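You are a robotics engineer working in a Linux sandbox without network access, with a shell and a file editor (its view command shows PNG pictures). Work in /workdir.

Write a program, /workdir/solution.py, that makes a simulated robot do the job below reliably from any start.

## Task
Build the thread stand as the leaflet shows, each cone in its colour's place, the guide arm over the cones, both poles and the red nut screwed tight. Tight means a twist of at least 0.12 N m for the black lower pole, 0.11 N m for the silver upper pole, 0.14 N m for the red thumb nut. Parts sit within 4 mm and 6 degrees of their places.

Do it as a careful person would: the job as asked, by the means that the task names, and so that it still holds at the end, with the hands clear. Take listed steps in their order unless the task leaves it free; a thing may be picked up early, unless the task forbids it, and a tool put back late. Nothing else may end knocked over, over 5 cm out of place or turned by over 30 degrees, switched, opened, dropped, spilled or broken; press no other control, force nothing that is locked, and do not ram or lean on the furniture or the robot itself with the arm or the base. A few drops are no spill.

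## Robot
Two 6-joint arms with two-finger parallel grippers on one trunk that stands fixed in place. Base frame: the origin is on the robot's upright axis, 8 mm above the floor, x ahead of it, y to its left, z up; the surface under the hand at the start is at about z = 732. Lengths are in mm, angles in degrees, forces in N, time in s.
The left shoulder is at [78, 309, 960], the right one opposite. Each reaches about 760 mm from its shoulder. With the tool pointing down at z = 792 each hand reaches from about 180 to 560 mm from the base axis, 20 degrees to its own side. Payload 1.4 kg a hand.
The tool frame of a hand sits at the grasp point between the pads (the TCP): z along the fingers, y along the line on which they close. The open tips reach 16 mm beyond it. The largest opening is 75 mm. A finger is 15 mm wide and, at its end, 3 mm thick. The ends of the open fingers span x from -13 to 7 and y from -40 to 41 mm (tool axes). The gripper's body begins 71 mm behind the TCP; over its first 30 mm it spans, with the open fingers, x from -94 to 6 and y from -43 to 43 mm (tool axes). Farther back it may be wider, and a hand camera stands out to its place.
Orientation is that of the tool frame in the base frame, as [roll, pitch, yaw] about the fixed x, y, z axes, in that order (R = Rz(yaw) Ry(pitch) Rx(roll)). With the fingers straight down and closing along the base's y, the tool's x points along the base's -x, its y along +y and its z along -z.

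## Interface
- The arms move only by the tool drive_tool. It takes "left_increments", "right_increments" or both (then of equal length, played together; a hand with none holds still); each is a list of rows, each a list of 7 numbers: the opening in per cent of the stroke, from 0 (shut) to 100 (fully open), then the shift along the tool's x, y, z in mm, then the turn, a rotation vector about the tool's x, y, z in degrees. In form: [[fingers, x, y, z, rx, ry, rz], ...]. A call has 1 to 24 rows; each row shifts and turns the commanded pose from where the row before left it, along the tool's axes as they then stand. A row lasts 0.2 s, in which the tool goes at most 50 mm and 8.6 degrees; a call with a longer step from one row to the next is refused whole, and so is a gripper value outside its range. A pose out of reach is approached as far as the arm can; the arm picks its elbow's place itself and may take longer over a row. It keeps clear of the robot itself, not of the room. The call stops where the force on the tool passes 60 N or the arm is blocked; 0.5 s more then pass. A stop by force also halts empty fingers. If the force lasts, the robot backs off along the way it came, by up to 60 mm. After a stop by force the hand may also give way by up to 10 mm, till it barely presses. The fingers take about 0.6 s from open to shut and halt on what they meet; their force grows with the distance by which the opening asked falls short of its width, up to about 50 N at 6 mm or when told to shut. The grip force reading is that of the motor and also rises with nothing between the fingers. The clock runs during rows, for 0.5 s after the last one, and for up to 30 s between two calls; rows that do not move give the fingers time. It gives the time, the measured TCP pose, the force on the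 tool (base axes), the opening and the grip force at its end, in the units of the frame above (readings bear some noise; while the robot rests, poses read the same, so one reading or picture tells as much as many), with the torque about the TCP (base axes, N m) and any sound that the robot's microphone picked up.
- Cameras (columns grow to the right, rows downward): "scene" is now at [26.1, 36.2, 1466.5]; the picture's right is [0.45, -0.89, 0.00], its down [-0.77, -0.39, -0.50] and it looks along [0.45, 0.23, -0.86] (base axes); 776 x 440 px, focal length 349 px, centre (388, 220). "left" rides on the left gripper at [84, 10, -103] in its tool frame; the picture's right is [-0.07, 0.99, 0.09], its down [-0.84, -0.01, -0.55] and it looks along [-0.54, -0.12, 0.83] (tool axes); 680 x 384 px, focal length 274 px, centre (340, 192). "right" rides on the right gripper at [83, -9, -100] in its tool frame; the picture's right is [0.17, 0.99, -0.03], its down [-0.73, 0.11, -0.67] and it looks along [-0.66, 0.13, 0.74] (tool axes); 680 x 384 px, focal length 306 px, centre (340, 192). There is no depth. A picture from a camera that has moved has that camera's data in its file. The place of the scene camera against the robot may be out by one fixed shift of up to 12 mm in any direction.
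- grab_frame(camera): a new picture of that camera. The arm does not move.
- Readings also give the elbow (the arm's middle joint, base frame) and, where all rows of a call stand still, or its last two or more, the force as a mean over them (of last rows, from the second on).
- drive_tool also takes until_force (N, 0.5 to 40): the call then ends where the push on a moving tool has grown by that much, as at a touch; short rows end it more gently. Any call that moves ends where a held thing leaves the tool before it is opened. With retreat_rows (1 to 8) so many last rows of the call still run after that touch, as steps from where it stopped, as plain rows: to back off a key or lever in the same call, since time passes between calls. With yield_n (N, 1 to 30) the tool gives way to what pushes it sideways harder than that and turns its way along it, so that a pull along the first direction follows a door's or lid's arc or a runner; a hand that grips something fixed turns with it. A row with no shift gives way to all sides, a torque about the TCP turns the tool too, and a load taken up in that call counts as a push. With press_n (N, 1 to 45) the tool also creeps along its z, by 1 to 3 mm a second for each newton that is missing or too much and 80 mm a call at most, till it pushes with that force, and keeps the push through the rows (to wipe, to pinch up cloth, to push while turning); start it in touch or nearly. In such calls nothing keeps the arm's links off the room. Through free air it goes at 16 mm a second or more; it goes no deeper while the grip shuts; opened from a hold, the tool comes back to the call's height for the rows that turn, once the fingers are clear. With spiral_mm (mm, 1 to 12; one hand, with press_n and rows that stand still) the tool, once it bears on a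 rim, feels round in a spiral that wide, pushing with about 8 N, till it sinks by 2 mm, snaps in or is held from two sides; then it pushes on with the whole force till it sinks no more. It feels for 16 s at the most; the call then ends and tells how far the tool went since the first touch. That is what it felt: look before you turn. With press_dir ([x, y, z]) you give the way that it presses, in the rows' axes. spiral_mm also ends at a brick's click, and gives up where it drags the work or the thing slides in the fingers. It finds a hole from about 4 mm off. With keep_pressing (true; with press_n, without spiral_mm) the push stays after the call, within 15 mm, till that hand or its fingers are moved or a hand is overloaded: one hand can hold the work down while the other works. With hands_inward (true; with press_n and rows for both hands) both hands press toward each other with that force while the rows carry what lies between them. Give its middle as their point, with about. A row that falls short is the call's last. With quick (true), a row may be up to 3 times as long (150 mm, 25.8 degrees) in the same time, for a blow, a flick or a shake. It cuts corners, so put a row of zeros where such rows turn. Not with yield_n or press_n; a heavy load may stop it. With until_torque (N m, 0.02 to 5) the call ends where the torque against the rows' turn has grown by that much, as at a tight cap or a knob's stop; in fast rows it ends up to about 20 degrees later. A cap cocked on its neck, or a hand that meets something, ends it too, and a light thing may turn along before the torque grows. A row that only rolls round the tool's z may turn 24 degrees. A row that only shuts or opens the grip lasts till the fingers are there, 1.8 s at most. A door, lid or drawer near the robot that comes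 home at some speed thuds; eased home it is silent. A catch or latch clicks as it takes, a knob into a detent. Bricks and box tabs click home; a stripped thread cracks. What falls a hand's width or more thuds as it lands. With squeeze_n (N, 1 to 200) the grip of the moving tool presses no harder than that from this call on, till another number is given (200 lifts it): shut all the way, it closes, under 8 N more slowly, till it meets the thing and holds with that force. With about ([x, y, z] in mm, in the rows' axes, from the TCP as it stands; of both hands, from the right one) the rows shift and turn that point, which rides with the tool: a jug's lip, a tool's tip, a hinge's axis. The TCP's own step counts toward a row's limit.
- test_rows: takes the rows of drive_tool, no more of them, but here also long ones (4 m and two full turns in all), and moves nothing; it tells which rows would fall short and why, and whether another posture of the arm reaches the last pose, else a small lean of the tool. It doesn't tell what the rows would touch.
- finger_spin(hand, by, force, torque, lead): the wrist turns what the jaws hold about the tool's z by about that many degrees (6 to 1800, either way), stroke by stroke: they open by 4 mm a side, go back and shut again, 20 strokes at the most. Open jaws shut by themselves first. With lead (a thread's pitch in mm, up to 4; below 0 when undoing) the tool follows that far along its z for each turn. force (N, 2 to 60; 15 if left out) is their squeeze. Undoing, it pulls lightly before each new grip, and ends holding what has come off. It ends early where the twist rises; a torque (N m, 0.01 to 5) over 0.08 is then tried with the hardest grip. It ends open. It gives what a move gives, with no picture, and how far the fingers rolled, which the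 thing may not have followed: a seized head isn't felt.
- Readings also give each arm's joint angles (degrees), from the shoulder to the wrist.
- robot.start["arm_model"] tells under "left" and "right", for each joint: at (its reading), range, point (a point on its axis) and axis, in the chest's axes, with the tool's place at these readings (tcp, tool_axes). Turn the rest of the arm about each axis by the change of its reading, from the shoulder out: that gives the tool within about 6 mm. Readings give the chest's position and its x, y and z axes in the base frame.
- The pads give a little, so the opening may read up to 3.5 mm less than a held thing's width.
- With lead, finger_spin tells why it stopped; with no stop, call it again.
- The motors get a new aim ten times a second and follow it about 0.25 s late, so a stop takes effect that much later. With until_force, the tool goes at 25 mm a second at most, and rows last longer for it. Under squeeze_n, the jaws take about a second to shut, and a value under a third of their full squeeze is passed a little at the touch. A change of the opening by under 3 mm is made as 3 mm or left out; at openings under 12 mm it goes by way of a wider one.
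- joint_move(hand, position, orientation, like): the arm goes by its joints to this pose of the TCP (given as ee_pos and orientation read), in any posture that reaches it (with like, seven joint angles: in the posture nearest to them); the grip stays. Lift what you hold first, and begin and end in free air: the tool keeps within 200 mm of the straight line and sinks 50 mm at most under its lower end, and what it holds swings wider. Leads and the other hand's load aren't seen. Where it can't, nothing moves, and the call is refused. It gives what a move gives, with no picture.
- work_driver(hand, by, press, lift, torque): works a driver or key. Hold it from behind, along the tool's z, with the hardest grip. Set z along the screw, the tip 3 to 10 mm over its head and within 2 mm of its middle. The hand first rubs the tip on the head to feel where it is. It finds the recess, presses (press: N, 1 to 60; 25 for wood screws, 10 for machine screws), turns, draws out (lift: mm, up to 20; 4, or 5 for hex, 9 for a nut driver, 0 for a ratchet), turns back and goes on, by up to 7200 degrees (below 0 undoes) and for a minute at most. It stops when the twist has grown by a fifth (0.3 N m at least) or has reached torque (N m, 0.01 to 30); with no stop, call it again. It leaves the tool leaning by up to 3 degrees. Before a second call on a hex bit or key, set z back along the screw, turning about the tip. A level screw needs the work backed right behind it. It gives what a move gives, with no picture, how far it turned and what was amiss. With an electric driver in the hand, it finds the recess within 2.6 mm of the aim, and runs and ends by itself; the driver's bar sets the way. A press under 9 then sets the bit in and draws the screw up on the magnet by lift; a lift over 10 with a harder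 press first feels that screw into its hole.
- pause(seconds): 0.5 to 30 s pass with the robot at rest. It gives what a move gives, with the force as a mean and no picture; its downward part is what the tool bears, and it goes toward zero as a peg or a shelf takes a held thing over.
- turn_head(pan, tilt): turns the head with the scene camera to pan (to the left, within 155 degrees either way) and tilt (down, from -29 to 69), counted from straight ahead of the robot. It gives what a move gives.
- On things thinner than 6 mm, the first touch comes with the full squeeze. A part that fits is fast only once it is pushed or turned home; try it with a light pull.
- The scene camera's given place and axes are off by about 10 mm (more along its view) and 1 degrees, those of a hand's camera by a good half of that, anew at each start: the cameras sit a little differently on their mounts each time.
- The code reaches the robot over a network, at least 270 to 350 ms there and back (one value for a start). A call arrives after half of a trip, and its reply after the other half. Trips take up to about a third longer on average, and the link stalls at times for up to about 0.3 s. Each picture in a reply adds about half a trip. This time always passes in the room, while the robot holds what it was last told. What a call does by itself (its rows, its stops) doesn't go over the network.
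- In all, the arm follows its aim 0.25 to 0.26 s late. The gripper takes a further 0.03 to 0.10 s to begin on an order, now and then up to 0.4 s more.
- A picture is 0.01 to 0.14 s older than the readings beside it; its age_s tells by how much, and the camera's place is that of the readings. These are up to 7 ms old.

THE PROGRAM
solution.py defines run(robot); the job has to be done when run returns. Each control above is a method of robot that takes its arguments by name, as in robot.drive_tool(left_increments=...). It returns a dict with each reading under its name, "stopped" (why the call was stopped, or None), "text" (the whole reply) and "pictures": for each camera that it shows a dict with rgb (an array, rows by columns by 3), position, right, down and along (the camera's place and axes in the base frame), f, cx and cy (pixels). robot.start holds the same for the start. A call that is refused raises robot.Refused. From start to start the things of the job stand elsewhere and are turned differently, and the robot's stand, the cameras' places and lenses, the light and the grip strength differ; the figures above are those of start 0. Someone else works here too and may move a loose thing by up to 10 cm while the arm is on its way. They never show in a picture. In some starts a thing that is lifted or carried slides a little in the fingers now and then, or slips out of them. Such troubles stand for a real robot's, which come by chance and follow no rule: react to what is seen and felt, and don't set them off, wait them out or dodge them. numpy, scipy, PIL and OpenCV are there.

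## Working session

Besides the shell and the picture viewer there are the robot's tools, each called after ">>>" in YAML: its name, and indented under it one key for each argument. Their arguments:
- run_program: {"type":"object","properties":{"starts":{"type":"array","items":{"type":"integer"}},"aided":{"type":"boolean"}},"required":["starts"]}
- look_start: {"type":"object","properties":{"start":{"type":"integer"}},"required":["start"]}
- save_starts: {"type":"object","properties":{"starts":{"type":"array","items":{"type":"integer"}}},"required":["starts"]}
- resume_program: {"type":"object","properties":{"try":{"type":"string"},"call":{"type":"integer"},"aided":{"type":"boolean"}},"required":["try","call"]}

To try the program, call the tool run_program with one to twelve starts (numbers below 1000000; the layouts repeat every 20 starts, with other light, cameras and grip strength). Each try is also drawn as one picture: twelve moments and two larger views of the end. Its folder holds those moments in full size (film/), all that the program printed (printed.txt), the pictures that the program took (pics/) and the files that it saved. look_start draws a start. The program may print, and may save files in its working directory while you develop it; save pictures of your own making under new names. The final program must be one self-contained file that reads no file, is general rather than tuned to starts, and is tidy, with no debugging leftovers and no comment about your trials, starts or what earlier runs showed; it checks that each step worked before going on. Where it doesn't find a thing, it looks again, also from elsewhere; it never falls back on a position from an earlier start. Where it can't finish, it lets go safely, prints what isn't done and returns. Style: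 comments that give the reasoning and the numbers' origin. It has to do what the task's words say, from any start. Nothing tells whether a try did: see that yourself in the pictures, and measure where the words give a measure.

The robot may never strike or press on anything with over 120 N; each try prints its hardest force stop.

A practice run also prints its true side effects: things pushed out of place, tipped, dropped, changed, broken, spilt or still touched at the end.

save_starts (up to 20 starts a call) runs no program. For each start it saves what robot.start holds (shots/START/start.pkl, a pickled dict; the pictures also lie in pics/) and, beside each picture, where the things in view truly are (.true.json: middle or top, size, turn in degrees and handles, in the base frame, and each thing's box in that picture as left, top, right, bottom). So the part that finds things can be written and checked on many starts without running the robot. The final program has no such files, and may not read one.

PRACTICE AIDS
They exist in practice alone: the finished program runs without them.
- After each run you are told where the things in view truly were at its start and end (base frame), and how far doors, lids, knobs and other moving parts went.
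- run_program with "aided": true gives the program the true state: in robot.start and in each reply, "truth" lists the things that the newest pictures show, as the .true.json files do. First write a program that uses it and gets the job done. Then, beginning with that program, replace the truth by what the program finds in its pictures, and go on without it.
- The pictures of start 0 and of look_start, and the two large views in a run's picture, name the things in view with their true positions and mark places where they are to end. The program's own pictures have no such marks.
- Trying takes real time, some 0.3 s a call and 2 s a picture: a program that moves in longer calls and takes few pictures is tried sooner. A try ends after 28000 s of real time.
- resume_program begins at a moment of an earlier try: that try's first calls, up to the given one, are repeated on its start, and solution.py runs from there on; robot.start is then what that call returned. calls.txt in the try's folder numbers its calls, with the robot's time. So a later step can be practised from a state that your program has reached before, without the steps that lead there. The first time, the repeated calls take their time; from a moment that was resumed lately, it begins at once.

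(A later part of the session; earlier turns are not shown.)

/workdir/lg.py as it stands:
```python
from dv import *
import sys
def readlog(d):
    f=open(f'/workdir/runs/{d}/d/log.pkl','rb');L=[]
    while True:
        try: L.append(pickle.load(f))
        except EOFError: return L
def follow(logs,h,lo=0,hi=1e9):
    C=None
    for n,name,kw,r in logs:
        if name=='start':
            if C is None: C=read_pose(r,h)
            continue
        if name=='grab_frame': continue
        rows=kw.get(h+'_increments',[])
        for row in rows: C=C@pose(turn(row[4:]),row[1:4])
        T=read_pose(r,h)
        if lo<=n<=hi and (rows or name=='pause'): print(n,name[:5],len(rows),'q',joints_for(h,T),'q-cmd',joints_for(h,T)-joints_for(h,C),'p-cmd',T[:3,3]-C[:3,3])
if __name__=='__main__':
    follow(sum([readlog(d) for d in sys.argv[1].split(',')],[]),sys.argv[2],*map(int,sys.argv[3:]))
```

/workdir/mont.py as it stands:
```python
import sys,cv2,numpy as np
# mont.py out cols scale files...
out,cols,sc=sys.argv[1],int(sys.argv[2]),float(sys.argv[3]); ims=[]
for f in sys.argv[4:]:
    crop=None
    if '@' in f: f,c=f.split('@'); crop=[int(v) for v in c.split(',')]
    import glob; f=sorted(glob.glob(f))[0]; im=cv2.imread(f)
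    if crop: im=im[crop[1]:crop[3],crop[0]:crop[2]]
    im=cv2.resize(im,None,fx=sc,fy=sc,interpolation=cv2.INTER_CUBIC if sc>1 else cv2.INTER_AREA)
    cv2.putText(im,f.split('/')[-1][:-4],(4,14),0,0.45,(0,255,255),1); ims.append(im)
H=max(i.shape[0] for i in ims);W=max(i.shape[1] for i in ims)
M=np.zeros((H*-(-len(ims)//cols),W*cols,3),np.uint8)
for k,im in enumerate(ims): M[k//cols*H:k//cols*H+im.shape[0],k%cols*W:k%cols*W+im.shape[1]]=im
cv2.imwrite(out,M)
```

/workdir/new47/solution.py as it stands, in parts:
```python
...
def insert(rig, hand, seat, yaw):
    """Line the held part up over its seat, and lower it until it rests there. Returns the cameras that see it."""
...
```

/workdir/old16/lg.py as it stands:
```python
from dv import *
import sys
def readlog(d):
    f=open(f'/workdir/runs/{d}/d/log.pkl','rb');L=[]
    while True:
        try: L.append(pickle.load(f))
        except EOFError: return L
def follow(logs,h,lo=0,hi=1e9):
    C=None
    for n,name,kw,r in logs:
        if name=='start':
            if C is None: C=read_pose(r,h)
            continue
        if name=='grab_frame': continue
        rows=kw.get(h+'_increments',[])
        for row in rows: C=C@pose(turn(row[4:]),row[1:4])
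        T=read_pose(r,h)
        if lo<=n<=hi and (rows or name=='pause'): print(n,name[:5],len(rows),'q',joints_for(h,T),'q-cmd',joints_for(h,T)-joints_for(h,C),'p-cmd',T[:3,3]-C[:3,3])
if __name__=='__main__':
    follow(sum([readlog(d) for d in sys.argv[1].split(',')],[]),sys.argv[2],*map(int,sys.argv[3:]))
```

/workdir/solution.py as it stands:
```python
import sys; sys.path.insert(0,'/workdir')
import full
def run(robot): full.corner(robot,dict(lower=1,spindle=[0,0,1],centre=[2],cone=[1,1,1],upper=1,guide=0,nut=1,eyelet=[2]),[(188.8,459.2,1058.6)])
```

>>> run_program:
  starts: [564,555,579,545,581]
  aided: true

```text
start 564: the program ran to its end; ended at 2850 s after 1507 calls; force stops 0; side effects: stand knob on the floor; picture: runs/048_start564/film.png
truly, at the start (base frame, mm): steel spindle middle [399.0, -240.0, 807.0], turned -29.0 degrees; black cone dish middle [308.0, 540.0, 756.0], turned -38.0 degrees; white cone centre middle [299.0, 299.0, 762.0], turned 81.0 degrees; teal thread cone middle [388.0, 320.0, 799.0], turned 150.0 degrees; steel spindle middle [397.0, -287.0, 807.0], turned -129.0 degrees; black cone dish middle [454.0, 442.0, 756.0], turned -139.0 degrees; white cone centre middle [390.0, 222.0, 762.0], turned -140.0 degrees; orange thread cone middle [290.0, 366.0, 799.0], turned -27.0 degrees; steel spindle middle [396.0, -334.0, 807.0], turned 7.0 degrees; black cone dish middle [606.0, 488.0, 756.0], turned -72.0 degrees; white cone centre middle [568.0, 202.0, 762.0], turned 105.0 degrees; cream thread cone middle [577.0, 273.0, 799.0], turned -62.0 degrees; green guide arm middle [258.0, 56.0, 757.0], turned -95.0 degrees; pink thread eyelet middle [257.0, -145.0, 755.0], turned 89.0 degrees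; pink thread eyelet middle [305.0, -54.0, 755.0], turned 59.0 degrees; pink thread eyelet middle [533.0, -137.0, 755.0], turned -175.0 degrees
truly, at the end (base frame, mm): 
failed 1381 nut Trouble('no loose nut can be found')

start 555: the program ran to its end; ended at 2769 s after 1365 calls; force stops 0; side effects: stand eye1 on the floor; stand spindle2 on the floor; stand upper on the floor; picture: runs/048_start555/film.png
truly, at the start (base frame, mm): steel spindle middle [500.0, -165.0, 810.0], turned -109.0 degrees; black cone dish middle [540.0, 399.0, 757.0], turned -123.0 degrees; white cone centre middle [415.0, 352.0, 763.0], turned 101.0 degrees; teal thread cone middle [401.0, 579.0, 802.0], turned 87.0 degrees; steel spindle middle [478.0, -209.0, 810.0], turned -40.0 degrees; black cone dish middle [504.0, 548.0, 757.0], turned -85.0 degrees; white cone centre middle [639.0, 342.0, 763.0], turned -108.0 degrees; orange thread cone middle [627.0, 649.0, 802.0], turned -81.0 degrees; steel spindle middle [456.0, -252.0, 810.0], turned -169.0 degrees; black cone dish middle [623.0, 522.0, 757.0], turned -100.0 degrees; white cone centre middle [675.0, -25.0, 763.0], turned -13.0 degrees; cream thread cone middle [395.0, 449.0, 802.0], turned 155.0 degrees; green guide arm middle [387.0, 153.0, 758.0], turned -95.0 degrees; pink thread eyelet middle [383.0, -31.0, 755.0], turned 106.0 degrees; pink thread eyelet middle [666.0, -161.0, 755.0], turned 121.0 degrees; pink thread eyelet middle [538.0, -133.0, 755.0], turned 84.0 degrees
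truly, at the end (base frame, mm): 
failed 526 spindle Trouble("the way to the spindle isn't free")
failed 1363 upper pole Trouble('no hand can bring the upper pole to its seat')

start 579: the program ran to its end; ended at 1480 s after 770 calls; force stops 4, the hardest at 73 N; side effects: stand eye1 on the floor; stand spindle2 on the floor; stand lower on the floor; picture: runs/048_start579/film.png
truly, at the start (base frame, mm): steel spindle middle [519.0, -103.0, 802.0], turned -3.0 degrees; black cone dish middle [361.0, 664.0, 750.0], turned -102.0 degrees; white cone centre middle [393.0, 487.0, 756.0], turned 83.0 degrees; teal thread cone middle [584.0, 381.0, 795.0], turned -135.0 degrees; steel spindle middle [492.0, -143.0, 802.0], turned 81.0 degrees; black cone dish middle [508.0, 627.0, 750.0], turned 48.0 degrees; white cone centre middle [332.0, 412.0, 756.0], turned 69.0 degrees; cream thread cone middle [483.0, 488.0, 795.0], turned -46.0 degrees; steel spindle middle [465.0, -183.0, 802.0], turned -13.0 degrees; black cone dish middle [627.0, 657.0, 750.0], turned 119.0 degrees; white cone centre middle [421.0, 408.0, 756.0], turned -96.0 degrees; orange thread cone middle [580.0, 475.0, 795.0], turned -75.0 degrees; green guide arm middle [339.0, 258.0, 751.0], turned -95.0 degrees; pink thread eyelet middle [355.0, 55.0, 748.0], turned -7.0 degrees; pink thread eyelet middle [300.0, -26.0, 748.0], turned -60.0 degrees; black lower pole middle [558.0, -146.0, 829.0], turned 103.0 degrees
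truly, at the end (base frame, mm): black cone dish middle [361.0, 664.0, 750.0], turned -102.0 degrees; white cone centre middle [393.0, 487.0, 756.0], turned 83.0 degrees; teal thread cone middle [472.0, 207.0, 814.0], turned -113.0 degrees; steel spindle middle [527.0, 143.0, 798.0], turned 88.0 degrees; black cone dish middle [508.0, 627.0, 750.0], turned 48.0 degrees; white cone centre middle [480.0, 373.0, 756.0], turned -176.0 degrees; cream thread cone middle [483.0, 488.0, 795.0], turned -46.0 degrees; black cone dish middle [627.0, 657.0, 750.0], turned 119.0 degrees; orange thread cone middle [528.0, 146.0, 814.0], turned -92.0 degrees; green guide arm middle [335.0, 269.0, 751.0], turned -106.0 degrees; pink thread eyelet middle [557.0, -52.0, 748.0], turned -53.0 degrees; silver upper pole middle [272.0, 172.0, 749.0], turned 118.0 degrees; red thumb nut middle [406.0, -187.0, 750.0], turned -105.0 degrees; parts rack middle [310.0, -392.0, 727.0], turned -4.0 degrees
failed 168 lower pole Trouble('no hand can set the lower pole aside')
failed 427 spindle Trouble('the spindle slipped out of the fingers')

start 545: the program ran to its end; ended at 2338 s after 1176 calls; force stops 1, the hardest at 68 N; side effects: none; picture: runs/048_start545/film.png
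truly, at the start (base frame, mm): steel spindle middle [416.0, -225.0, 792.0], turned 64.0 degrees; black cone dish middle [374.0, 553.0, 740.0], turned 104.0 degrees; white cone centre middle [356.0, 151.0, 746.0], turned 78.0 degrees; cream thread cone middle [323.0, 381.0, 785.0], turned -160.0 degrees; steel spindle middle [411.0, -273.0, 792.0], turned 61.0 degrees; black cone dish middle [488.0, 509.0, 740.0], turned 167.0 degrees; white cone centre middle [635.0, 126.0, 746.0], turned -72.0 degrees; orange thread cone middle [527.0, 282.0, 785.0], turned 123.0 degrees; steel spindle middle [405.0, -320.0, 792.0], turned 51.0 degrees; black cone dish middle [641.0, 478.0, 740.0], turned -98.0 degrees; white cone centre middle [556.0, 348.0, 746.0], turned -150.0 degrees; teal thread cone middle [464.0, 348.0, 785.0], turned 148.0 degrees; green guide arm middle [357.0, -47.0, 741.0], turned -94.0 degrees; pink thread eyelet middle [264.0, -130.0, 739.0], turned 150.0 degrees; pink thread eyelet middle [620.0, -199.0, 739.0], turned -26.0 degrees; black lower pole middle [497.0, -263.0, 819.0], turned -175.0 degrees
truly, at the end (base frame, mm): black cone dish middle [374.0, 553.0, 740.0], turned 104.0 degrees; white cone centre middle [402.0, 181.0, 746.0], turned 61.0 degrees; cream thread cone middle [323.0, 381.0, 785.0], turned -160.0 degrees; black cone dish middle [488.0, 509.0, 740.0], turned 167.0 degrees; orange thread cone middle [509.0, 5.0, 804.0], turned -150.0 degrees; steel spindle middle [368.0, 57.0, 736.0], turned 51.0 degrees; black cone dish middle [647.0, 478.0, 740.0], turned -100.0 degrees; white cone centre middle [368.0, 272.0, 751.0], turned 85.0 degrees; teal thread cone middle [526.0, 85.0, 804.0], turned 101.0 degrees; green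 guide arm middle [540.0, -5.0, 995.0], turned -104.0 degrees; pink thread eyelet middle [526.0, 86.0, 992.0], turned 89.0 degrees; black lower pole middle [576.0, -14.0, 829.0], turned -105.0 degrees; silver upper pole middle [576.0, -14.0, 951.0], turned 100.0 degrees; red thumb nut middle [576.0, -14.0, 1023.0], turned -27.0 degrees; parts rack middle [417.0, -311.0, 755.0], turned -92.0 degrees
failed 468 spindle Trouble('no hand can bring the spindle to its seat')

start 581: the program ran to its end; ended at 1294 s after 702 calls; force stops 0; side effects: none; picture: runs/048_start581/film.png
truly, at the start (base frame, mm): steel spindle middle [485.0, -87.0, 792.0], turned -9.0 degrees; black cone dish middle [287.0, 704.0, 741.0], turned -115.0 degrees; white cone centre middle [353.0, 371.0, 747.0], turned 149.0 degrees; teal thread cone middle [276.0, 382.0, 784.0], turned -53.0 degrees; steel spindle middle [505.0, -130.0, 792.0], turned 1.0 degrees; black cone dish middle [494.0, 706.0, 741.0], turned 12.0 degrees; white cone centre middle [666.0, 202.0, 747.0], turned -164.0 degrees; cream thread cone middle [464.0, 428.0, 784.0], turned 108.0 degrees; steel spindle middle [524.0, -173.0, 792.0], turned 74.0 degrees; black cone dish middle [469.0, 583.0, 741.0], turned -77.0 degrees; white cone centre middle [268.0, 522.0, 747.0], turned 1.0 degrees; orange thread cone middle [324.0, 460.0, 784.0], turned 92.0 degrees; green guide arm middle [329.0, 194.0, 742.0], turned 90.0 degrees; pink thread eyelet middle [591.0, 38.0, 739.0], turned -14.0 degrees; pink thread eyelet middle [369.0, 13.0, 739.0], turned -57.0 degrees; pink thread eyelet middle [316.0, -72.0, 739.0], turned -15.0 degrees
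truly, at the end (base frame, mm): black cone dish middle [518.0, 92.0, 760.0], turned 163.0 degrees; teal thread cone middle [533.0, 257.0, 807.0], turned -137.0 degrees; black cone dish middle [525.0, 173.0, 760.0], turned -41.0 degrees; cream thread cone middle [526.0, 173.0, 807.0], turned 74.0 degrees; black cone dish middle [531.0, 256.0, 760.0], turned -81.0 degrees; orange thread cone middle [517.0, 91.0, 807.0], turned -2.0 degrees; green guide arm middle [329.0, 194.0, 742.0], turned 90.0 degrees; black lower pole middle [596.0, 168.0, 825.0], turned 32.0 degrees; silver upper pole middle [575.0, -97.0, 817.0], turned 67.0 degrees; red thumb nut middle [501.0, -217.0, 761.0], turned -65.0 degrees
```

```bash
cd /workdir; for s in 564 555 579 545 581; do echo "=== $s"; grep -E "DROP|!!|FAILED|aside|  > " runs/048_start$s/d/out.txt | grep -v "== done" | sed -E 's/np\.float64\(([-0-9]+)\.?[0-9]*\)/\1/g' | cut -c1-210; done
```

```text
=== 564
131   > heard: thud
132 DROP lower pole [ 576.43 -238.11  102.84]
132 !! Trying again: the right arm was stopped: None
363   > heard: thud, thud
364 DROP spindle [ 586.32 -180.03  212.09]
364 !! Trying again: the right arm was stopped: None
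410 !! Trying again: no hand can bring the spindle to its seat
507 DROP centre [355.16 278.89  52.71]
507 !! Trying again: the right arm was stopped: None
551   > heard: thud
552 DROP centre [472.25 135.1  130.62]
552 !! Trying again: the right arm was stopped: None
620 DROP teal cone [463.4  348.7   91.52]
620 !! Trying again: the left arm was stopped: None
710   > heard: thud
711 DROP orange cone [520.16 185.53 211.59]
711 !! Trying again: the left arm was stopped: None
772   > stopped in row 5 (left hand): the held thing left the tool; the commanded pose is now the measured one
772 !! Trying again: the orange cone slipped out of the fingers
834 DROP cream cone [641.82 175.71 103.42]
834 !! Trying again: the left arm was stopped: None
922   > heard: thud
923 DROP upper pole [ 548.82 -211.19  132.48]
923 !! Trying again: the right arm was stopped: None
981   > heard: thud | stopped in row 5 (right hand): the held thing left the tool; the commanded pose is now the measured one
981 !! Trying again: the right arm was stopped: stopped in row 5 (right hand): the held thing left the tool; the commanded pose is now the measured one
1114   > heard: thud
1115   > heard: thud
1115 DROP nut [ 642.54 -228.45  340.68]
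1115 !! Trying again: the right arm was stopped: None
1166 !! Trying again: no loose nut can be found
1209 !! Trying again: no loose nut can be found
1252 !! Trying again: no loose nut can be found
1295 !! Trying again: no loose nut can be found
1338 !! Trying again: no loose nut can be found
1381 FAILED nut no loose nut can be found
1401   > heard: thud
1402 DROP eyelet [485.2   67.27 276.11]
1402 !! Trying again: the left arm was stopped: None
1426   > heard: thud
1427 DROP eyelet [569.15  19.28 367.44]
1427 !! Trying again: the right arm was stopped: None
=== 555
120 DROP lower pole [640.72  60.86 100.48]
120 !! Trying again: the left arm was stopped: None
349 DROP spindle [ 498.5  -190.32  114.39]
349 !! Trying again: the right arm was stopped: None
350   > heard: thud, thud, thud
373 !! Trying again: the spindle slipped out of the fingers
412 !! Trying again: no hand can bring the spindle to its seat
434 aside spindle True [431.99 -79.68 767.96] Hold(hand='left', height=8, bite=11, pitch=120, side=None) Way(cost=40, yaw=-26, lean=96, askew=-60, gap=64) [[  0.78  -0.63   0.  ]
451 !! Trying again: the spindle slipped out of the fingers
452   > heard: thud, thud, thud
497 !! Trying again: the spindle slipped out of the fingers
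517 !! Trying again: the hand met something beside the spindle
526 FAILED spindle the way to the spindle isn't free
540   > heard: thud
541 DROP centre [578.11 280.37 127.96]
541 !! Trying again: the left arm was stopped: None
586   > heard: thud
587 DROP centre [697.7  -34.88 216.08]
587 !! Trying again: the left arm was stopped: None
654 DROP teal cone [533.91 489.11  84.88]
654 !! Trying again: the left arm was stopped: None
744   > heard: thud
745 DROP orange cone [736.8  297.43 277.32]
745 !! Trying again: the left arm was stopped: None
880 !! Trying again: no hand can bring the upper pole to its seat
988 aside upper pole True [528.19 168.79 767.52] Hold(hand='right', height=70, bite=11, pitch=-42, side=None) Way(cost=60, yaw=68, lean=-90, askew=15, gap=29) [[ -0.83  -0.55   0.  ]
994 !! Trying again: the way to the upper pole isn't free
1015 !! Trying again: the upper pole slipped out of the fingers
1168 !! Trying again: no loose upper pole can be found
1178 !! Trying again: no hand can bring the upper pole to its seat
1283 aside upper pole True [483.65  57.47 769.55] Hold(hand='right', height=45, bite=11, pitch=132, side=None) Way(cost=69, yaw=67, lean=91, askew=-45, gap=56) [[  0.9    0.44   0.  ]
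1287 !! Trying again: the upper pole is no longer where it was
1363 FAILED upper pole no hand can bring the upper pole to its seat
=== 579
92 DROP lower pole [585.01 -17.13 100.54]
92 !! Trying again: the left arm was stopped: None
93   > heard: thud, thud
114 !! Trying again: no hand can bring the lower pole to its seat
124 !! Trying again: no hand can set the lower pole aside
127 !! Trying again: no hand can bring the lower pole to its seat
146 !! Trying again: no hand can set the lower pole aside
149 !! Trying again: no hand can bring the lower pole to its seat
168 FAILED lower pole no hand can set the lower pole aside
309 DROP spindle [ 476.12 -158.56  113.96]
309 !! Trying again: the right arm was stopped: None
342   > heard: thud, thud
348   > stops so far: 1, the hardest at 68 N | stopped in row 2 (right hand): the force on the tool passed its limit at 68 N (the readings are from after the stop); the
348 !! Trying again: the right hand is blocked
349   > stops so far: 1, the hardest at 68 N
351   > stops so far: 2, the hardest at 68 N | stopped in row 5 (right hand): the force on the tool passed its limit at 65 N (the readings are from after the stop); the
352   > stops so far: 2, the hardest at 68 N
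353   > stops so far: 3, the hardest at 69 N | stopped in row 2 (right hand): the force on the tool passed its limit at 69 N (the readings are from after the stop); the
354   > stops so far: 3, the hardest at 69 N
356 !! Trying again: the seat of the spindle is out of reach
357   > stops so far: 3, the hardest at 69 N
359   > stops so far: 3, the hardest at 69 N
360   > stops so far: 4, the hardest at 73 N | stopped in row 1 (right hand): the force on the tool passed its limit at 73 N (the readings are from after the stop); the
361   > heard: thud, thud | stops so far: 4, the hardest at 73 N
363 !! Trying again: the seat of the spindle is out of reach
364   > stops so far: 4, the hardest at 73 N | stopped in row 12 (right hand): the held thing left the tool; the commanded pose is now the measured one
365   > stops so far: 4, the hardest at 73 N
367 !! Trying again: the seat of the spindle is out of reach
368   > stops so far: 4, the hardest at 73 N
372   > stops so far: 4, the hardest at 73 N
374   > stops so far: 4, the hardest at 73 N
376   > stops so far: 4, the hardest at 73 N
378   > stops so far: 4, the hardest at 73 N
380   > stops so far: 4, the hardest at 73 N
382   > stops so far: 4, the hardest at 73 N
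383   > stops so far: 4, the hardest at 73 N
384 !! Trying again: no hand can bring the spindle to its seat
385   > stops so far: 4, the hardest at 73 N
386   > stops so far: 4, the hardest at 73 N
390   > stops so far: 4, the hardest at 73 N
392   > stops so far: 4, the hardest at 73 N
394   > stops so far: 4, the hardest at 73 N
396   > stops so far: 4, the hardest at 73 N
398   > stops so far: 4, the hardest at 73 N
400   > stops so far: 4, the hardest at 73 N
401   > stops so far: 4, the hardest at 73 N
403   > stops so far: 4, the hardest at 73 N
404   > stops so far: 4, the hardest at 73 N
405   > stops so far: 4, the hardest at 73 N
407   > stops so far: 4, the hardest at 73 N
409   > stops so far: 4, the hardest at 73 N
410 aside spindle True [393.05 191.   749.42] Hold(hand='left', height=8, bite=11, pitch=138, side=None) Way(cost=63, yaw=-48, lean=89, askew=60, gap=63) [[  0.83  -0.56   0.  ]
411   > stops so far: 4, the hardest at 73 N
412   > stops so far: 4, the hardest at 73 N
414   > stops so far: 4, the hardest at 73 N
416   > stops so far: 4, the hardest at 73 N
418   > stops so far: 4, the hardest at 73 N
419   > stops so far: 4, the hardest at 73 N
420   > stops so far: 4, the hardest at 73 N
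421   > stops so far: 4, the hardest at 73 N
422   > stops so far: 4, the hardest at 73 N
423   > stops so far: 4, the hardest at 73 N
424   > stops so far: 4, the hardest at 73 N
425   > stops so far: 4, the hardest at 73 N
426   > stops so far: 4, the hardest at 73 N
427   > stops so far: 4, the hardest at 73 N
427 FAILED spindle the spindle slipped out of the fingers
428   > stops so far: 4, the hardest at 73 N
429   > stops so far: 4, the hardest at 73 N
430   > stops so far: 4, the hardest at 73 N
431   > stops so far: 4, the hardest at 73 N
432   > stops so far: 4, the hardest at 73 N
433   > stops so far: 4, the hardest at 73 N
435   > stops so far: 4, the hardest at 73 N
436   > stops so far: 4, the hardest at 73 N
438   > stops so far: 4, the hardest at 73 N
440   > stops so far: 4, the hardest at 73 N
442   > stops so far: 4, the hardest at 73 N
443   > stops so far: 4, the hardest at 73 N
444   > stops so far: 4, the hardest at 73 N
445   > stops so far: 4, the hardest at 73 N
446   > stops so far: 4, the hardest at 73 N
447   > stops so far: 4, the hardest at 73 N
448   > stops so far: 4, the hardest at 73 N
449   > stops so far: 4, the hardest at 73 N
450   > stops so far: 4, the hardest at 73 N
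451   > heard: thud | stops so far: 4, the hardest at 73 N
452   > stops so far: 4, the hardest at 73 N
452 DROP centre [502.65 293.93 212.85]
452 !! Trying again: the left arm was stopped: None
453   > stops so far: 4, the hardest at 73 N
454   > stops so far: 4, the hardest at 73 N
457   > stops so far: 4, the hardest at 73 N
459   > stops so far: 4, the hardest at 73 N
461   > stops so far: 4, the hardest at 73 N
463   > stops so far: 4, the hardest at 73 N
465   > stops so far: 4, the hardest at 73 N
467   > stops so far: 4, the hardest at 73 N
469   > stops so far: 4, the hardest at 73 N
471   > stops so far: 4, the hardest at 73 N
473   > stops so far: 4, the hardest at 73 N
475   > stops so far: 4, the hardest at 73 N
477   > stops so far: 4, the hardest at 73 N
478   > stops so far: 4, the hardest at 73 N
480   > stops so far: 4, the hardest at 73 N
482   > stops so far: 4, the hardest at 73 N
484   > stops so far: 4, the hardest at 73 N
485   > stops so far: 4, the hardest at 73 N
486   > stops so far: 4, the hardest at 73 N
487   > stops so far: 4, the hardest at 73 N
488   > stops so far: 4, the hardest at 73 N
489   > heard: thud | stops so far: 4, the hardest at 73 N
490   > stops so far: 4, the hardest at 73 N
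490 DROP centre [505.82 214.83 179.09]
490 !! Trying again: the left arm was stopped: None
491   > stops so far: 4, the hardest at 73 N
492   > stops so far: 4, the hardest at 73 N
495   > stops so far: 4, the hardest at 73 N
497   > stops so far: 4, the hardest at 73 N
499   > stops so far: 4, the hardest at 73 N
501   > stops so far: 4, the hardest at 73 N
502   > stops so far: 4, the hardest at 73 N
504   > stops so far: 4, the hardest at 73 N
506   > stops so far: 4, the hardest at 73 N
508   > stops so far: 4, the hardest at 73 N
509   > stops so far: 4, the hardest at 73 N
510   > stops so far: 4, the hardest at 73 N
511   > stops so far: 4, the hardest at 73 N
512   > stops so far: 4, the hardest at 73 N
513   > stops so far: 4, the hardest at 73 N
514   > stops so far: 4, the hardest at 73 N
515   > stops so far: 4, the hardest at 73 N
516   > stops so far: 4, the hardest at 73 N
517   > stops so far: 4, the hardest at 73 N
518   > stops so far: 4, the hardest at 73 N
519   > stops so far: 4, the hardest at 73 N
520   > stops so far: 4, the hardest at 73 N
521   > stops so far: 4, the hardest at 73 N
524   > stops so far: 4, the hardest at 73 N
526   > stops so far: 4, the hardest at 73 N
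527   > stops so far: 4, the hardest at 73 N
528   > stops so far: 4, the hardest at 73 N
529   > stops so far: 4, the hardest at 73 N
530   > stops so far: 4, the hardest at 73 N
531   > stops so far: 4, the hardest at 73 N | stopped in row 3 (left hand): the force on the tool changed by as much as was asked; the commanded pose now lies on the r
534   > stops so far: 4, the hardest at 73 N
535   > stops so far: 4, the hardest at 73 N
537   > stops so far: 4, the hardest at 73 N
538   > stops so far: 4, the hardest at 73 N
539   > stops so far: 4, the hardest at 73 N
541   > stops so far: 4, the hardest at 73 N
542   > stops so far: 4, the hardest at 73 N
544   > stops so far: 4, the hardest at 73 N
546   > stops so far: 4, the hardest at 73 N
548   > stops so far: 4, the hardest at 73 N
549   > stops so far: 4, the hardest at 73 N
550   > stops so far: 4, the hardest at 73 N
551   > stops so far: 4, the hardest at 73 N
552   > stops so far: 4, the hardest at 73 N
553   > stops so far: 4, the hardest at 73 N
554   > stops so far: 4, the hardest at 73 N
555   > stops so far: 4, the hardest at 73 N
556   > stops so far: 4, the hardest at 73 N
557   > stops so far: 4, the hardest at 73 N
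558   > stops so far: 4, the hardest at 73 N
559   > stops so far: 4, the hardest at 73 N
560   > stops so far: 4, the hardest at 73 N
560 DROP teal cone [513.25 264.95 135.86]
560 !! Trying again: the left arm was stopped: None
561   > stops so far: 4, the hardest at 73 N
562   > stops so far: 4, the hardest at 73 N
565   > stops so far: 4, the hardest at 73 N
567   > stops so far: 4, the hardest at 73 N
569   > stops so far: 4, the hardest at 73 N
570 !! Trying again: no hand can bring the teal cone to its seat
571   > stops so far: 4, the hardest at 73 N
574   > stops so far: 4, the hardest at 73 N
576   > stops so far: 4, the hardest at 73 N
578   > stops so far: 4, the hardest at 73 N
580   > stops so far: 4, the hardest at 73 N
581   > stops so far: 4, the hardest at 73 N
583   > stops so far: 4, the hardest at 73 N
585   > stops so far: 4, the hardest at 73 N
587   > stops so far: 4, the hardest at 73 N
589   > stops so far: 4, the hardest at 73 N
591   > stops so far: 4, the hardest at 73 N
593   > stops so far: 4, the hardest at 73 N
594   > stops so far: 4, the hardest at 73 N
595   > stops so far: 4, the hardest at 73 N
596   > stops so far: 4, the hardest at 73 N
597   > stops so far: 4, the hardest at 73 N
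598   > stops so far: 4, the hardest at 73 N
599   > stops so far: 4, the hardest at 73 N
600   > stops so far: 4, the hardest at 73 N
601   > stops so far: 4, the hardest at 73 N
602   > stops so far: 4, the hardest at 73 N
602 !! Trying again: the teal cone slipped out of the fingers
603   > stops so far: 4, the hardest at 73 N
604   > stops so far: 4, the hardest at 73 N
605   > stops so far: 4, the hardest at 73 N
608   > stops so far: 4, the hardest at 73 N
610   > stops so far: 4, the hardest at 73 N
612   > stops so far: 4, the hardest at 73 N
614   > stops so far: 4, the hardest at 73 N
615   > stops so far: 4, the hardest at 73 N
617   > stops so far: 4, the hardest at 73 N
619   > stops so far: 4, the hardest at 73 N
621   > stops so far: 4, the hardest at 73 N
622   > stops so far: 4, the hardest at 73 N
623   > stops so far: 4, the hardest at 73 N
624   > stops so far: 4, the hardest at 73 N
625   > stops so far: 4, the hardest at 73 N
626   > stops so far: 4, the hardest at 73 N
627   > stops so far: 4, the hardest at 73 N
628   > stops so far: 4, the hardest at 73 N
629   > stops so far: 4, the hardest at 73 N
631   > stops so far: 4, the hardest at 73 N
632   > stops so far: 4, the hardest at 73 N
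< truncated lines 298-599 >
... hardest at 68 N
727   > stops so far: 1, the hardest at 68 N
729   > stops so far: 1, the hardest at 68 N
731   > stops so far: 1, the hardest at 68 N
732   > stops so far: 1, the hardest at 68 N
734   > stops so far: 1, the hardest at 68 N
736   > stops so far: 1, the hardest at 68 N
738   > stops so far: 1, the hardest at 68 N
739   > stops so far: 1, the hardest at 68 N
740   > stops so far: 1, the hardest at 68 N
741   > stops so far: 1, the hardest at 68 N
742   > stops so far: 1, the hardest at 68 N
743   > stops so far: 1, the hardest at 68 N
745   > stops so far: 1, the hardest at 68 N
747   > stops so far: 1, the hardest at 68 N
748   > stops so far: 1, the hardest at 68 N
749   > stops so far: 1, the hardest at 68 N
750   > stops so far: 1, the hardest at 68 N
751   > stops so far: 1, the hardest at 68 N
752   > stops so far: 1, the hardest at 68 N
753   > stops so far: 1, the hardest at 68 N
754   > stops so far: 1, the hardest at 68 N
756   > stops so far: 1, the hardest at 68 N
757   > stops so far: 1, the hardest at 68 N
759   > stops so far: 1, the hardest at 68 N
760   > stops so far: 1, the hardest at 68 N
762   > stops so far: 1, the hardest at 68 N
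763   > stops so far: 1, the hardest at 68 N
765   > stops so far: 1, the hardest at 68 N
767   > stops so far: 1, the hardest at 68 N
769   > stops so far: 1, the hardest at 68 N
770   > stops so far: 1, the hardest at 68 N
771   > stops so far: 1, the hardest at 68 N
772   > stops so far: 1, the hardest at 68 N
773   > stops so far: 1, the hardest at 68 N
774   > stops so far: 1, the hardest at 68 N
776   > heard: thud | stops so far: 1, the hardest at 68 N
777   > stops so far: 1, the hardest at 68 N
777 DROP upper pole [ 578.09 -221.02  156.79]
777 !! Trying again: the right arm was stopped: None
778   > stops so far: 1, the hardest at 68 N
779   > stops so far: 1, the hardest at 68 N
783   > stops so far: 1, the hardest at 68 N
785   > stops so far: 1, the hardest at 68 N
787   > stops so far: 1, the hardest at 68 N
789   > stops so far: 1, the hardest at 68 N
791   > stops so far: 1, the hardest at 68 N
793   > stops so far: 1, the hardest at 68 N
795   > stops so far: 1, the hardest at 68 N
797   > stops so far: 1, the hardest at 68 N
798   > stops so far: 1, the hardest at 68 N
800   > stops so far: 1, the hardest at 68 N
802   > stops so far: 1, the hardest at 68 N
804   > stops so far: 1, the hardest at 68 N
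805   > stops so far: 1, the hardest at 68 N
806   > stops so far: 1, the hardest at 68 N
807   > stops so far: 1, the hardest at 68 N
809   > stops so far: 1, the hardest at 68 N
811   > stops so far: 1, the hardest at 68 N
812   > stops so far: 1, the hardest at 68 N
813   > stops so far: 1, the hardest at 68 N
814   > stops so far: 1, the hardest at 68 N
815   > stops so far: 1, the hardest at 68 N
816   > stops so far: 1, the hardest at 68 N
818   > stops so far: 1, the hardest at 68 N
819   > stops so far: 1, the hardest at 68 N
820   > stops so far: 1, the hardest at 68 N
822   > stops so far: 1, the hardest at 68 N
824   > stops so far: 1, the hardest at 68 N
826   > stops so far: 1, the hardest at 68 N
827   > stops so far: 1, the hardest at 68 N
829   > stops so far: 1, the hardest at 68 N
831   > stops so far: 1, the hardest at 68 N
833   > stops so far: 1, the hardest at 68 N
834   > stops so far: 1, the hardest at 68 N
835   > stops so far: 1, the hardest at 68 N
836   > stops so far: 1, the hardest at 68 N
838   > stops so far: 1, the hardest at 68 N
839   > stops so far: 1, the hardest at 68 N
842   > stops so far: 1, the hardest at 68 N
845   > stops so far: 1, the hardest at 68 N
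848   > stops so far: 1, the hardest at 68 N
850   > stops so far: 1, the hardest at 68 N
851   > stops so far: 1, the hardest at 68 N
852   > stops so far: 1, the hardest at 68 N
853   > stops so far: 1, the hardest at 68 N
854   > stops so far: 1, the hardest at 68 N
857   > stops so far: 1, the hardest at 68 N
858   > stops so far: 1, the hardest at 68 N
862   > stops so far: 1, the hardest at 68 N
863   > stops so far: 1, the hardest at 68 N
864   > stops so far: 1, the hardest at 68 N
866   > stops so far: 1, the hardest at 68 N
868   > stops so far: 1, the hardest at 68 N
869   > stops so far: 1, the hardest at 68 N
870   > stops so far: 1, the hardest at 68 N
871   > stops so far: 1, the hardest at 68 N
872   > stops so far: 1, the hardest at 68 N
873   > stops so far: 1, the hardest at 68 N
874   > stops so far: 1, the hardest at 68 N
875   > stops so far: 1, the hardest at 68 N
876   > stops so far: 1, the hardest at 68 N
877   > stops so far: 1, the hardest at 68 N
878   > stops so far: 1, the hardest at 68 N
879   > stops so far: 1, the hardest at 68 N
881   > stops so far: 1, the hardest at 68 N
882   > stops so far: 1, the hardest at 68 N
883   > stops so far: 1, the hardest at 68 N
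884   > stops so far: 1, the hardest at 68 N
885   > stops so far: 1, the hardest at 68 N
886   > stops so far: 1, the hardest at 68 N
887   > stops so far: 1, the hardest at 68 N
888   > stops so far: 1, the hardest at 68 N
890   > stops so far: 1, the hardest at 68 N
891   > stops so far: 1, the hardest at 68 N
892   > stops so far: 1, the hardest at 68 N
893   > stops so far: 1, the hardest at 68 N
895   > stops so far: 1, the hardest at 68 N
896   > stops so far: 1, the hardest at 68 N
898   > stops so far: 1, the hardest at 68 N
900   > stops so far: 1, the hardest at 68 N
902   > stops so far: 1, the hardest at 68 N
903   > stops so far: 1, the hardest at 68 N
904   > stops so far: 1, the hardest at 68 N
905   > stops so far: 1, the hardest at 68 N
906   > stops so far: 1, the hardest at 68 N
907   > stops so far: 1, the hardest at 68 N
910   > stops so far: 1, the hardest at 68 N
912   > stops so far: 1, the hardest at 68 N
913   > stops so far: 1, the hardest at 68 N
914   > stops so far: 1, the hardest at 68 N
915   > stops so far: 1, the hardest at 68 N
916   > stops so far: 1, the hardest at 68 N
917   > stops so far: 1, the hardest at 68 N
918   > stops so far: 1, the hardest at 68 N
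919   > stops so far: 1, the hardest at 68 N
920   > stops so far: 1, the hardest at 68 N
921   > stops so far: 1, the hardest at 68 N
922   > stops so far: 1, the hardest at 68 N
923   > stops so far: 1, the hardest at 68 N
924   > stops so far: 1, the hardest at 68 N
927   > stops so far: 1, the hardest at 68 N
928   > stops so far: 1, the hardest at 68 N
930   > stops so far: 1, the hardest at 68 N
931   > stops so far: 1, the hardest at 68 N
933   > stops so far: 1, the hardest at 68 N
934   > stops so far: 1, the hardest at 68 N
936   > stops so far: 1, the hardest at 68 N
938   > stops so far: 1, the hardest at 68 N
940   > stops so far: 1, the hardest at 68 N
941   > stops so far: 1, the hardest at 68 N
942   > stops so far: 1, the hardest at 68 N
943   > stops so far: 1, the hardest at 68 N
944   > stops so far: 1, the hardest at 68 N
945   > heard: thud | stops so far: 1, the hardest at 68 N
946   > stops so far: 1, the hardest at 68 N
946 DROP nut [ 457.07 -373.13  126.69]
946 !! Trying again: the right arm was stopped: None
947   > stops so far: 1, the hardest at 68 N
948   > stops so far: 1, the hardest at 68 N
951   > stops so far: 1, the hardest at 68 N
953   > stops so far: 1, the hardest at 68 N
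955   > stops so far: 1, the hardest at 68 N
957   > stops so far: 1, the hardest at 68 N
958   > stops so far: 1, the hardest at 68 N
960   > stops so far: 1, the hardest at 68 N
962   > stops so far: 1, the hardest at 68 N
964   > stops so far: 1, the hardest at 68 N
965   > stops so far: 1, the hardest at 68 N
966   > stops so far: 1, the hardest at 68 N
967   > stops so far: 1, the hardest at 68 N
968   > stops so far: 1, the hardest at 68 N
969   > stops so far: 1, the hardest at 68 N
971   > stops so far: 1, the hardest at 68 N
972   > stops so far: 1, the hardest at 68 N
973   > stops so far: 1, the hardest at 68 N
974   > stops so far: 1, the hardest at 68 N
975   > stops so far: 1, the hardest at 68 N
976   > stops so far: 1, the hardest at 68 N
978   > stops so far: 1, the hardest at 68 N
979   > stops so far: 1, the hardest at 68 N
980   > stops so far: 1, the hardest at 68 N
982   > stops so far: 1, the hardest at 68 N
984   > stops so far: 1, the hardest at 68 N
986   > stops so far: 1, the hardest at 68 N
987   > stops so far: 1, the hardest at 68 N
989   > stops so far: 1, the hardest at 68 N
991   > stops so far: 1, the hardest at 68 N
993   > stops so far: 1, the hardest at 68 N
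994   > stops so far: 1, the hardest at 68 N
995   > stops so far: 1, the hardest at 68 N
996   > stops so far: 1, the hardest at 68 N
997   > stops so far: 1, the hardest at 68 N
1000   > stops so far: 1, the hardest at 68 N
1002   > stops so far: 1, the hardest at 68 N
1003   > stops so far: 1, the hardest at 68 N
1004   > stops so far: 1, the hardest at 68 N
1005   > stops so far: 1, the hardest at 68 N
1006   > stops so far: 1, the hardest at 68 N
1007   > stops so far: 1, the hardest at 68 N
1010   > stops so far: 1, the hardest at 68 N
1011   > stops so far: 1, the hardest at 68 N
1014   > stops so far: 1, the hardest at 68 N
1015   > stops so far: 1, the hardest at 68 N
1017   > stops so far: 1, the hardest at 68 N
1018   > stops so far: 1, the hardest at 68 N
1020   > stops so far: 1, the hardest at 68 N
1022   > stops so far: 1, the hardest at 68 N
1024   > stops so far: 1, the hardest at 68 N
1025   > stops so far: 1, the hardest at 68 N
1026   > stops so far: 1, the hardest at 68 N
1027   > stops so far: 1, the hardest at 68 N
1028   > stops so far: 1, the hardest at 68 N
1030   > stops so far: 1, the hardest at 68 N
1032   > stops so far: 1, the hardest at 68 N
1034   > stops so far: 1, the hardest at 68 N
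1035   > stops so far: 1, the hardest at 68 N
1036   > stops so far: 1, the hardest at 68 N
1037   > stops so far: 1, the hardest at 68 N
1038   > heard: thud | stops so far: 1, the hardest at 68 N
1039   > stops so far: 1, the hardest at 68 N
1039 DROP eyelet [ 397.81 -165.03  203.72]
1039 !! Trying again: the left arm was stopped: None
1040   > stops so far: 1, the hardest at 68 N
1041   > stops so far: 1, the hardest at 68 N
1042   > stops so far: 1, the hardest at 68 N
1045   > stops so far: 1, the hardest at 68 N
1047   > stops so far: 1, the hardest at 68 N
1049   > stops so far: 1, the hardest at 68 N
1051   > stops so far: 1, the hardest at 68 N
1052   > stops so far: 1, the hardest at 68 N
1054   > stops so far: 1, the hardest at 68 N
1056   > stops so far: 1, the hardest at 68 N
1058   > stops so far: 1, the hardest at 68 N
1059   > stops so far: 1, the hardest at 68 N
1060   > stops so far: 1, the hardest at 68 N
1061   > stops so far: 1, the hardest at 68 N
1062   > stops so far: 1, the hardest at 68 N
1063   > stops so far: 1, the hardest at 68 N
1064   > stops so far: 1, the hardest at 68 N
1065   > stops so far: 1, the hardest at 68 N
1066   > stops so far: 1, the hardest at 68 N
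1067   > heard: thud | stops so far: 1, the hardest at 68 N
1068   > stops so far: 1, the hardest at 68 N
1068 DROP eyelet [517.89  56.54 330.47]
1068 !! Trying again: the right arm was stopped: None
1069   > stops so far: 1, the hardest at 68 N
1070   > stops so far: 1, the hardest at 68 N
1071   > stops so far: 1, the hardest at 68 N
1074   > stops so far: 1, the hardest at 68 N
1076   > stops so far: 1, the hardest at 68 N
1078   > stops so far: 1, the hardest at 68 N
1080   > stops so far: 1, the hardest at 68 N
1081   > stops so far: 1, the hardest at 68 N
1083   > stops so far: 1, the hardest at 68 N
1085   > stops so far: 1, the hardest at 68 N
1087   > stops so far: 1, the hardest at 68 N
1088   > stops so far: 1, the hardest at 68 N
1089   > stops so far: 1, the hardest at 68 N
1090   > stops so far: 1, the hardest at 68 N
1091   > stops so far: 1, the hardest at 68 N
1092   > stops so far: 1, the hardest at 68 N
1093   > stops so far: 1, the hardest at 68 N
1094   > stops so far: 1, the hardest at 68 N
1095   > stops so far: 1, the hardest at 68 N
1096   > stops so far: 1, the hardest at 68 N
1097   > stops so far: 1, the hardest at 68 N
1098   > stops so far: 1, the hardest at 68 N
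1100   > stops so far: 1, the hardest at 68 N
1101   > stops so far: 1, the hardest at 68 N
1102   > stops so far: 1, the hardest at 68 N
1103   > stops so far: 1, the hardest at 68 N
1104   > stops so far: 1, the hardest at 68 N
1105   > stops so far: 1, the hardest at 68 N
1107   > stops so far: 1, the hardest at 68 N
1109   > stops so far: 1, the hardest at 68 N
1111   > stops so far: 1, the hardest at 68 N
1113   > stops so far: 1, the hardest at 68 N
1114   > stops so far: 1, the hardest at 68 N
1115   > stops so far: 1, the hardest at 68 N
1116   > stops so far: 1, the hardest at 68 N
1118   > stops so far: 1, the hardest at 68 N
1120   > stops so far: 1, the hardest at 68 N
1122   > stops so far: 1, the hardest at 68 N
1123   > stops so far: 1, the hardest at 68 N
1124   > stops so far: 1, the hardest at 68 N
1125   > stops so far: 1, the hardest at 68 N
1126   > stops so far: 1, the hardest at 68 N
1127   > stops so far: 1, the hardest at 68 N
1128   > stops so far: 1, the hardest at 68 N
1130   > stops so far: 1, the hardest at 68 N
1131   > stops so far: 1, the hardest at 68 N
1132   > stops so far: 1, the hardest at 68 N
1133   > stops so far: 1, the hardest at 68 N
1134   > stops so far: 1, the hardest at 68 N
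1135   > stops so far: 1, the hardest at 68 N
1137   > stops so far: 1, the hardest at 68 N
1138   > stops so far: 1, the hardest at 68 N
1139   > stops so far: 1, the hardest at 68 N
1141   > stops so far: 1, the hardest at 68 N
1143   > stops so far: 1, the hardest at 68 N
1145   > stops so far: 1, the hardest at 68 N
1146   > stops so far: 1, the hardest at 68 N
1148   > stops so far: 1, the hardest at 68 N
1150   > stops so far: 1, the hardest at 68 N
1152   > stops so far: 1, the hardest at 68 N
1153   > stops so far: 1, the hardest at 68 N
1154   > stops so far: 1, the hardest at 68 N
1155   > stops so far: 1, the hardest at 68 N
1156   > stops so far: 1, the hardest at 68 N
1157   > stops so far: 1, the hardest at 68 N
1158   > stops so far: 1, the hardest at 68 N
1161   > stops so far: 1, the hardest at 68 N
1163   > stops so far: 1, the hardest at 68 N
1164   > stops so far: 1, the hardest at 68 N
1165   > stops so far: 1, the hardest at 68 N
1166   > stops so far: 1, the hardest at 68 N
1167   > stops so far: 1, the hardest at 68 N
1170   > stops so far: 1, the hardest at 68 N
1171   > stops so far: 1, the hardest at 68 N
1174   > stops so far: 1, the hardest at 68 N
1175   > stops so far: 1, the hardest at 68 N
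=== 581
197   > stopped in row 14 (left hand): the torque grew by the amount asked; the commanded pose is now the measured one
204   > stopped in row 2 (left hand): the torque grew by the amount asked; the commanded pose is now the measured one
513 !! Trying again: the centre is no longer where it was
```

View /workdir/runs/048_start579/film.png

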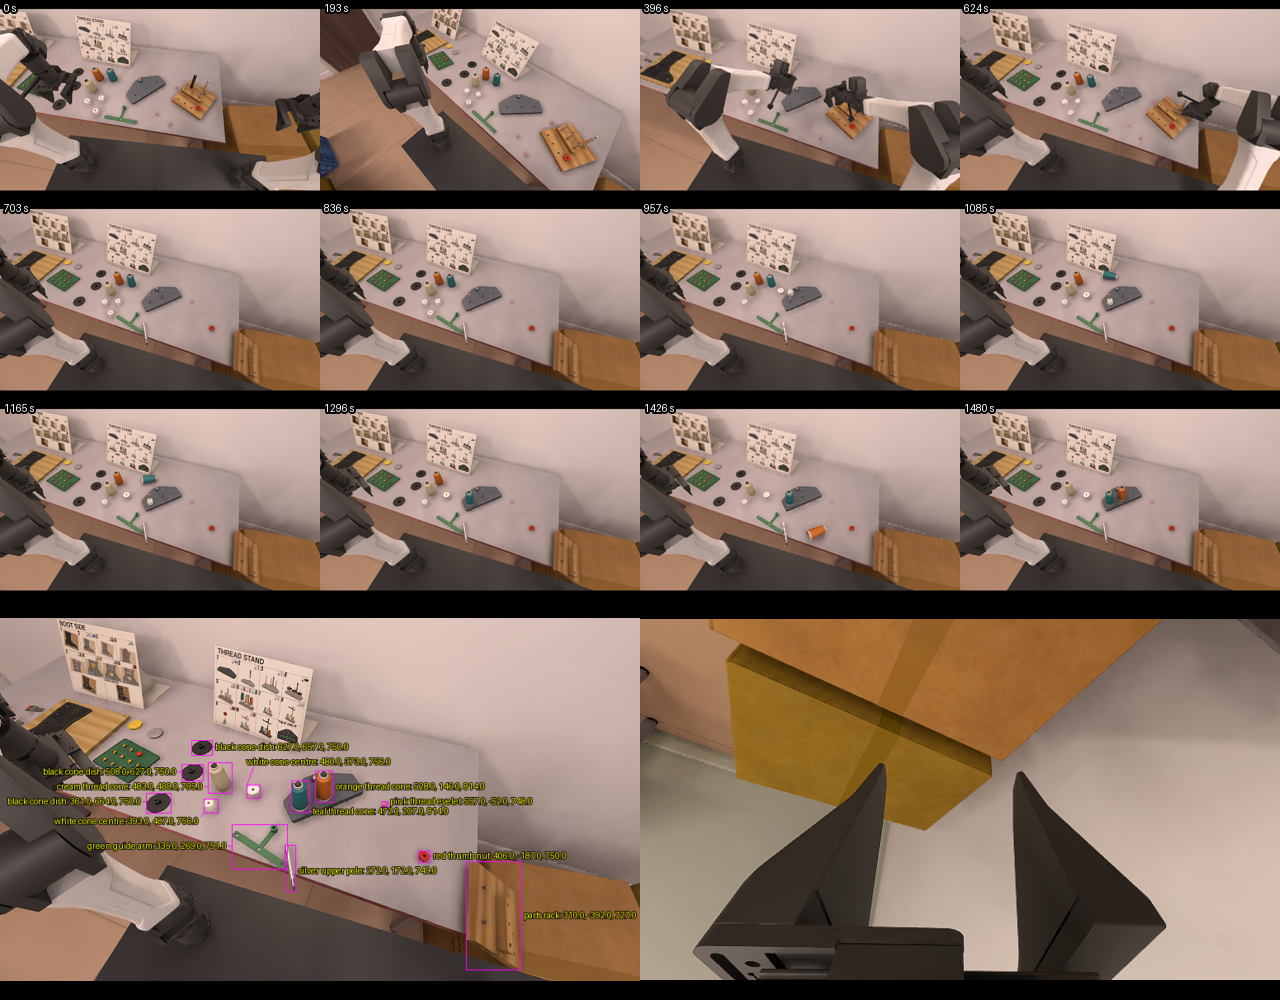

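```bash
cd /workdir && cp new47/solution.py solution.py; F='s/np\.float64\(([-0-9]+)\.?[0-9]*\)/\1/g'; awk '$1>=309 && $1<=348' runs/048_start579/d/out.txt | grep -v "> stops so far" | sed -E "$F" | cut -c1-170 | head -24; echo; grep -E "DROP|!!|FAILED|aside|limit" runs/048_start545/d/out.txt | grep -v "== done\|stopped: None" | sed -E "$F" | cut -c1-150 | head -16; python3 - <<'EOF'
import sys;sys.path.insert(0,'/workdir')
from lg import *
for n,name,kw,r in readlog('048_start579'):
    if 332<=n<=343 and name=='drive_tool': print(n,r['right_ee_pos'],r['right_finger_gap'],r['right_force'])
EOF
ls runs/048_start579/d | grep "^o03[1-4]" | tr '\n' ' '
```

```text
309 DROP spindle [ 476.12 -158.56  113.96]
309 !! Trying again: the right arm was stopped: None
320  rod 0.77
320 examined spindle 0.59 [ 488.64 -249.72  766.19] (array([ 486.8 , -250.07,  767.87]), 88) True
320 spindle [ 471.98 -300.14  766.  ] 255 Hold(hand='right', height=60, bite=11, pitch=-96, side=None) [[ -0.74  -0.67   0.  ]
326   approach 8.5
342   > heard: thud, thud
344 forgot [] found 0
348 !! Trying again: the right hand is blocked

102 DROP lower pole [587.88 -83.22 101.71]
147 !! Trying again: the lower pole is no longer where it was
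352 DROP spindle [ 460.36 -246.81  105.53]
417 !! Trying again: the way to the spindle isn't free
428 !! Trying again: the hand met something beside the spindle
433 !! Trying again: no hand can bring the spindle to its seat
454 !! Trying again: the way to the spindle isn't free
458 aside spindle True [ 334.82 -261.43  740.38] Hold(hand='right', height=60, bite=11, pitch=-60, side=None) Way(cost=67, yaw=86, lean=-89, askew=-15
464   > stops so far: 1, the hardest at 68 N | stopped in row 12 (right hand): the force on the tool passed its limit at 68 N (the readings are from a
464 !! Trying again: the hand met something beside the spindle
468 FAILED spindle no hand can bring the spindle to its seat
485 DROP centre [425.88 149.4   73.36]
514 DROP centre [631.57 136.08 236.44]
577 DROP teal cone [574.59 292.37 153.64]
588 !! Trying again: no hand can bring the teal cone to its seat
615 aside teal cone True [610.07 464.92 761.97] Hold(hand='left', height=76, bite=9, pitch=138, side=None) Way(cost=25, yaw=83, lean=94, askew=-15, ga
332 [503.4, -233.9, 779.0] 24.4 [-6.7, -7.8, 37.3]
333 [503.5, -234.0, 778.7] 24.2 [-8.5, -7.8, 38.5]
334 [503.6, -233.7, 778.4] 24.2 [-12.6, -7.6, 40.8]
335 [503.7, -233.9, 778.2] 24.2 [-10.5, -7.6, 42.4]
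336 [504.2, -234.3, 777.0] 23.9 [-17.5, -7.0, 48.8]
337 [513.2, -236.2, 777.1] 4.4 [-11.8, -7.2, 44.5]
338 [517.6, -237.9, 768.7] 12.7 [-4.8, -4.6, 31.4]
339 [515.2, -237.0, 768.3] 6.9 [-4.1, -4.3, 31.7]
340 [519.8, -238.7, 784.7] 6.9 [1.7, 1.6, -4.3]
342 [474.0, -79.3, 843.6] 6.9 [-0.2, -0.9, -1.0]
343 [383.5, -48.7, 782.8] 6.9 [7.6, 1.6, 12.0]
o0312.jpg o0313.jpg o0314.jpg o0323.jpg o0325.jpg o0327.jpg o0341.jpg o0344.jpg 
```

```bash
cd /workdir; cmp solution.py new47/solution.py && echo same; D=runs/048_start579/d; python3 mont.py m.png 2 0.4 $D/o0325.jpg $D/o0327.jpg $D/o0341.jpg $D/o0344.jpg; python3 - <<'EOF'
import sys;sys.path.insert(0,'/workdir')
from lg import *
for n,name,kw,r in readlog('048_start579'):
    if 324<=n<=331 and name=='drive_tool': print(n,r['right_ee_pos'],r['right_force'])
for n,name,kw,r in readlog('048_start545'):
    if 460<=n<=465 and name=='drive_tool': print(n,r['right_ee_pos'],r['right_force'],r['right_joint angles'],len(kw.get('right_increments',[])))
EOF
grep -E "!!|FAILED|aside" runs/048_start545/d/out.txt | grep -v "== done\|stopped: None" | awk '$1>615' | cut -c1-90; grep -E "!!|FAILED|aside" runs/048_start579/d/out.txt | grep -v "== done\|stopped: None" | awk '$1>500' | cut -c1-90
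```

```text
same
324 [504.8, -243.0, 837.5] [-2.7, -0.8, 1.5]
326 [506.9, -233.7, 787.8] [-5.4, -4.2, 18.8]
328 [506.7, -233.9, 786.0] [-4.1, -5.0, 27.0]
329 [505.0, -234.0, 781.2] [-8.0, -6.9, 30.2]
330 [503.1, -233.4, 779.7] [-6.9, -8.3, 32.7]
331 [503.3, -233.6, 779.2] [-10.2, -6.9, 35.8]
460 [276.4, -324.0, 881.3] [3.2, -0.7, 0.2] [-5.4, -12.5, 0.0, 137.8, 41.6, 82.5, -35.0] 12
462 [317.6, -340.2, 806.0] [0.7, 1.4, 1.9] [-17.6, 10.4, 0.0, 136.5, 32.4, 61.9, -93.7] 8
464 [321.1, -327.5, 769.9] [2.8, -1.9, 6.0] [-14.3, 17.4, 0.0, 138.9, 21.6, 62.4, -87.9] 12
465 [318.2, -327.0, 829.2] [0.3, 0.0, -3.3] [-14.3, 6.9, 0.0, 133.6, 38.3, 62.4, -88.1] 8
570 !! Trying again: no hand can bring the teal cone to its seat
602 !! Trying again: the teal cone slipped out of the fingers
697 !! Trying again: no hand can bring the orange cone to its seat
```

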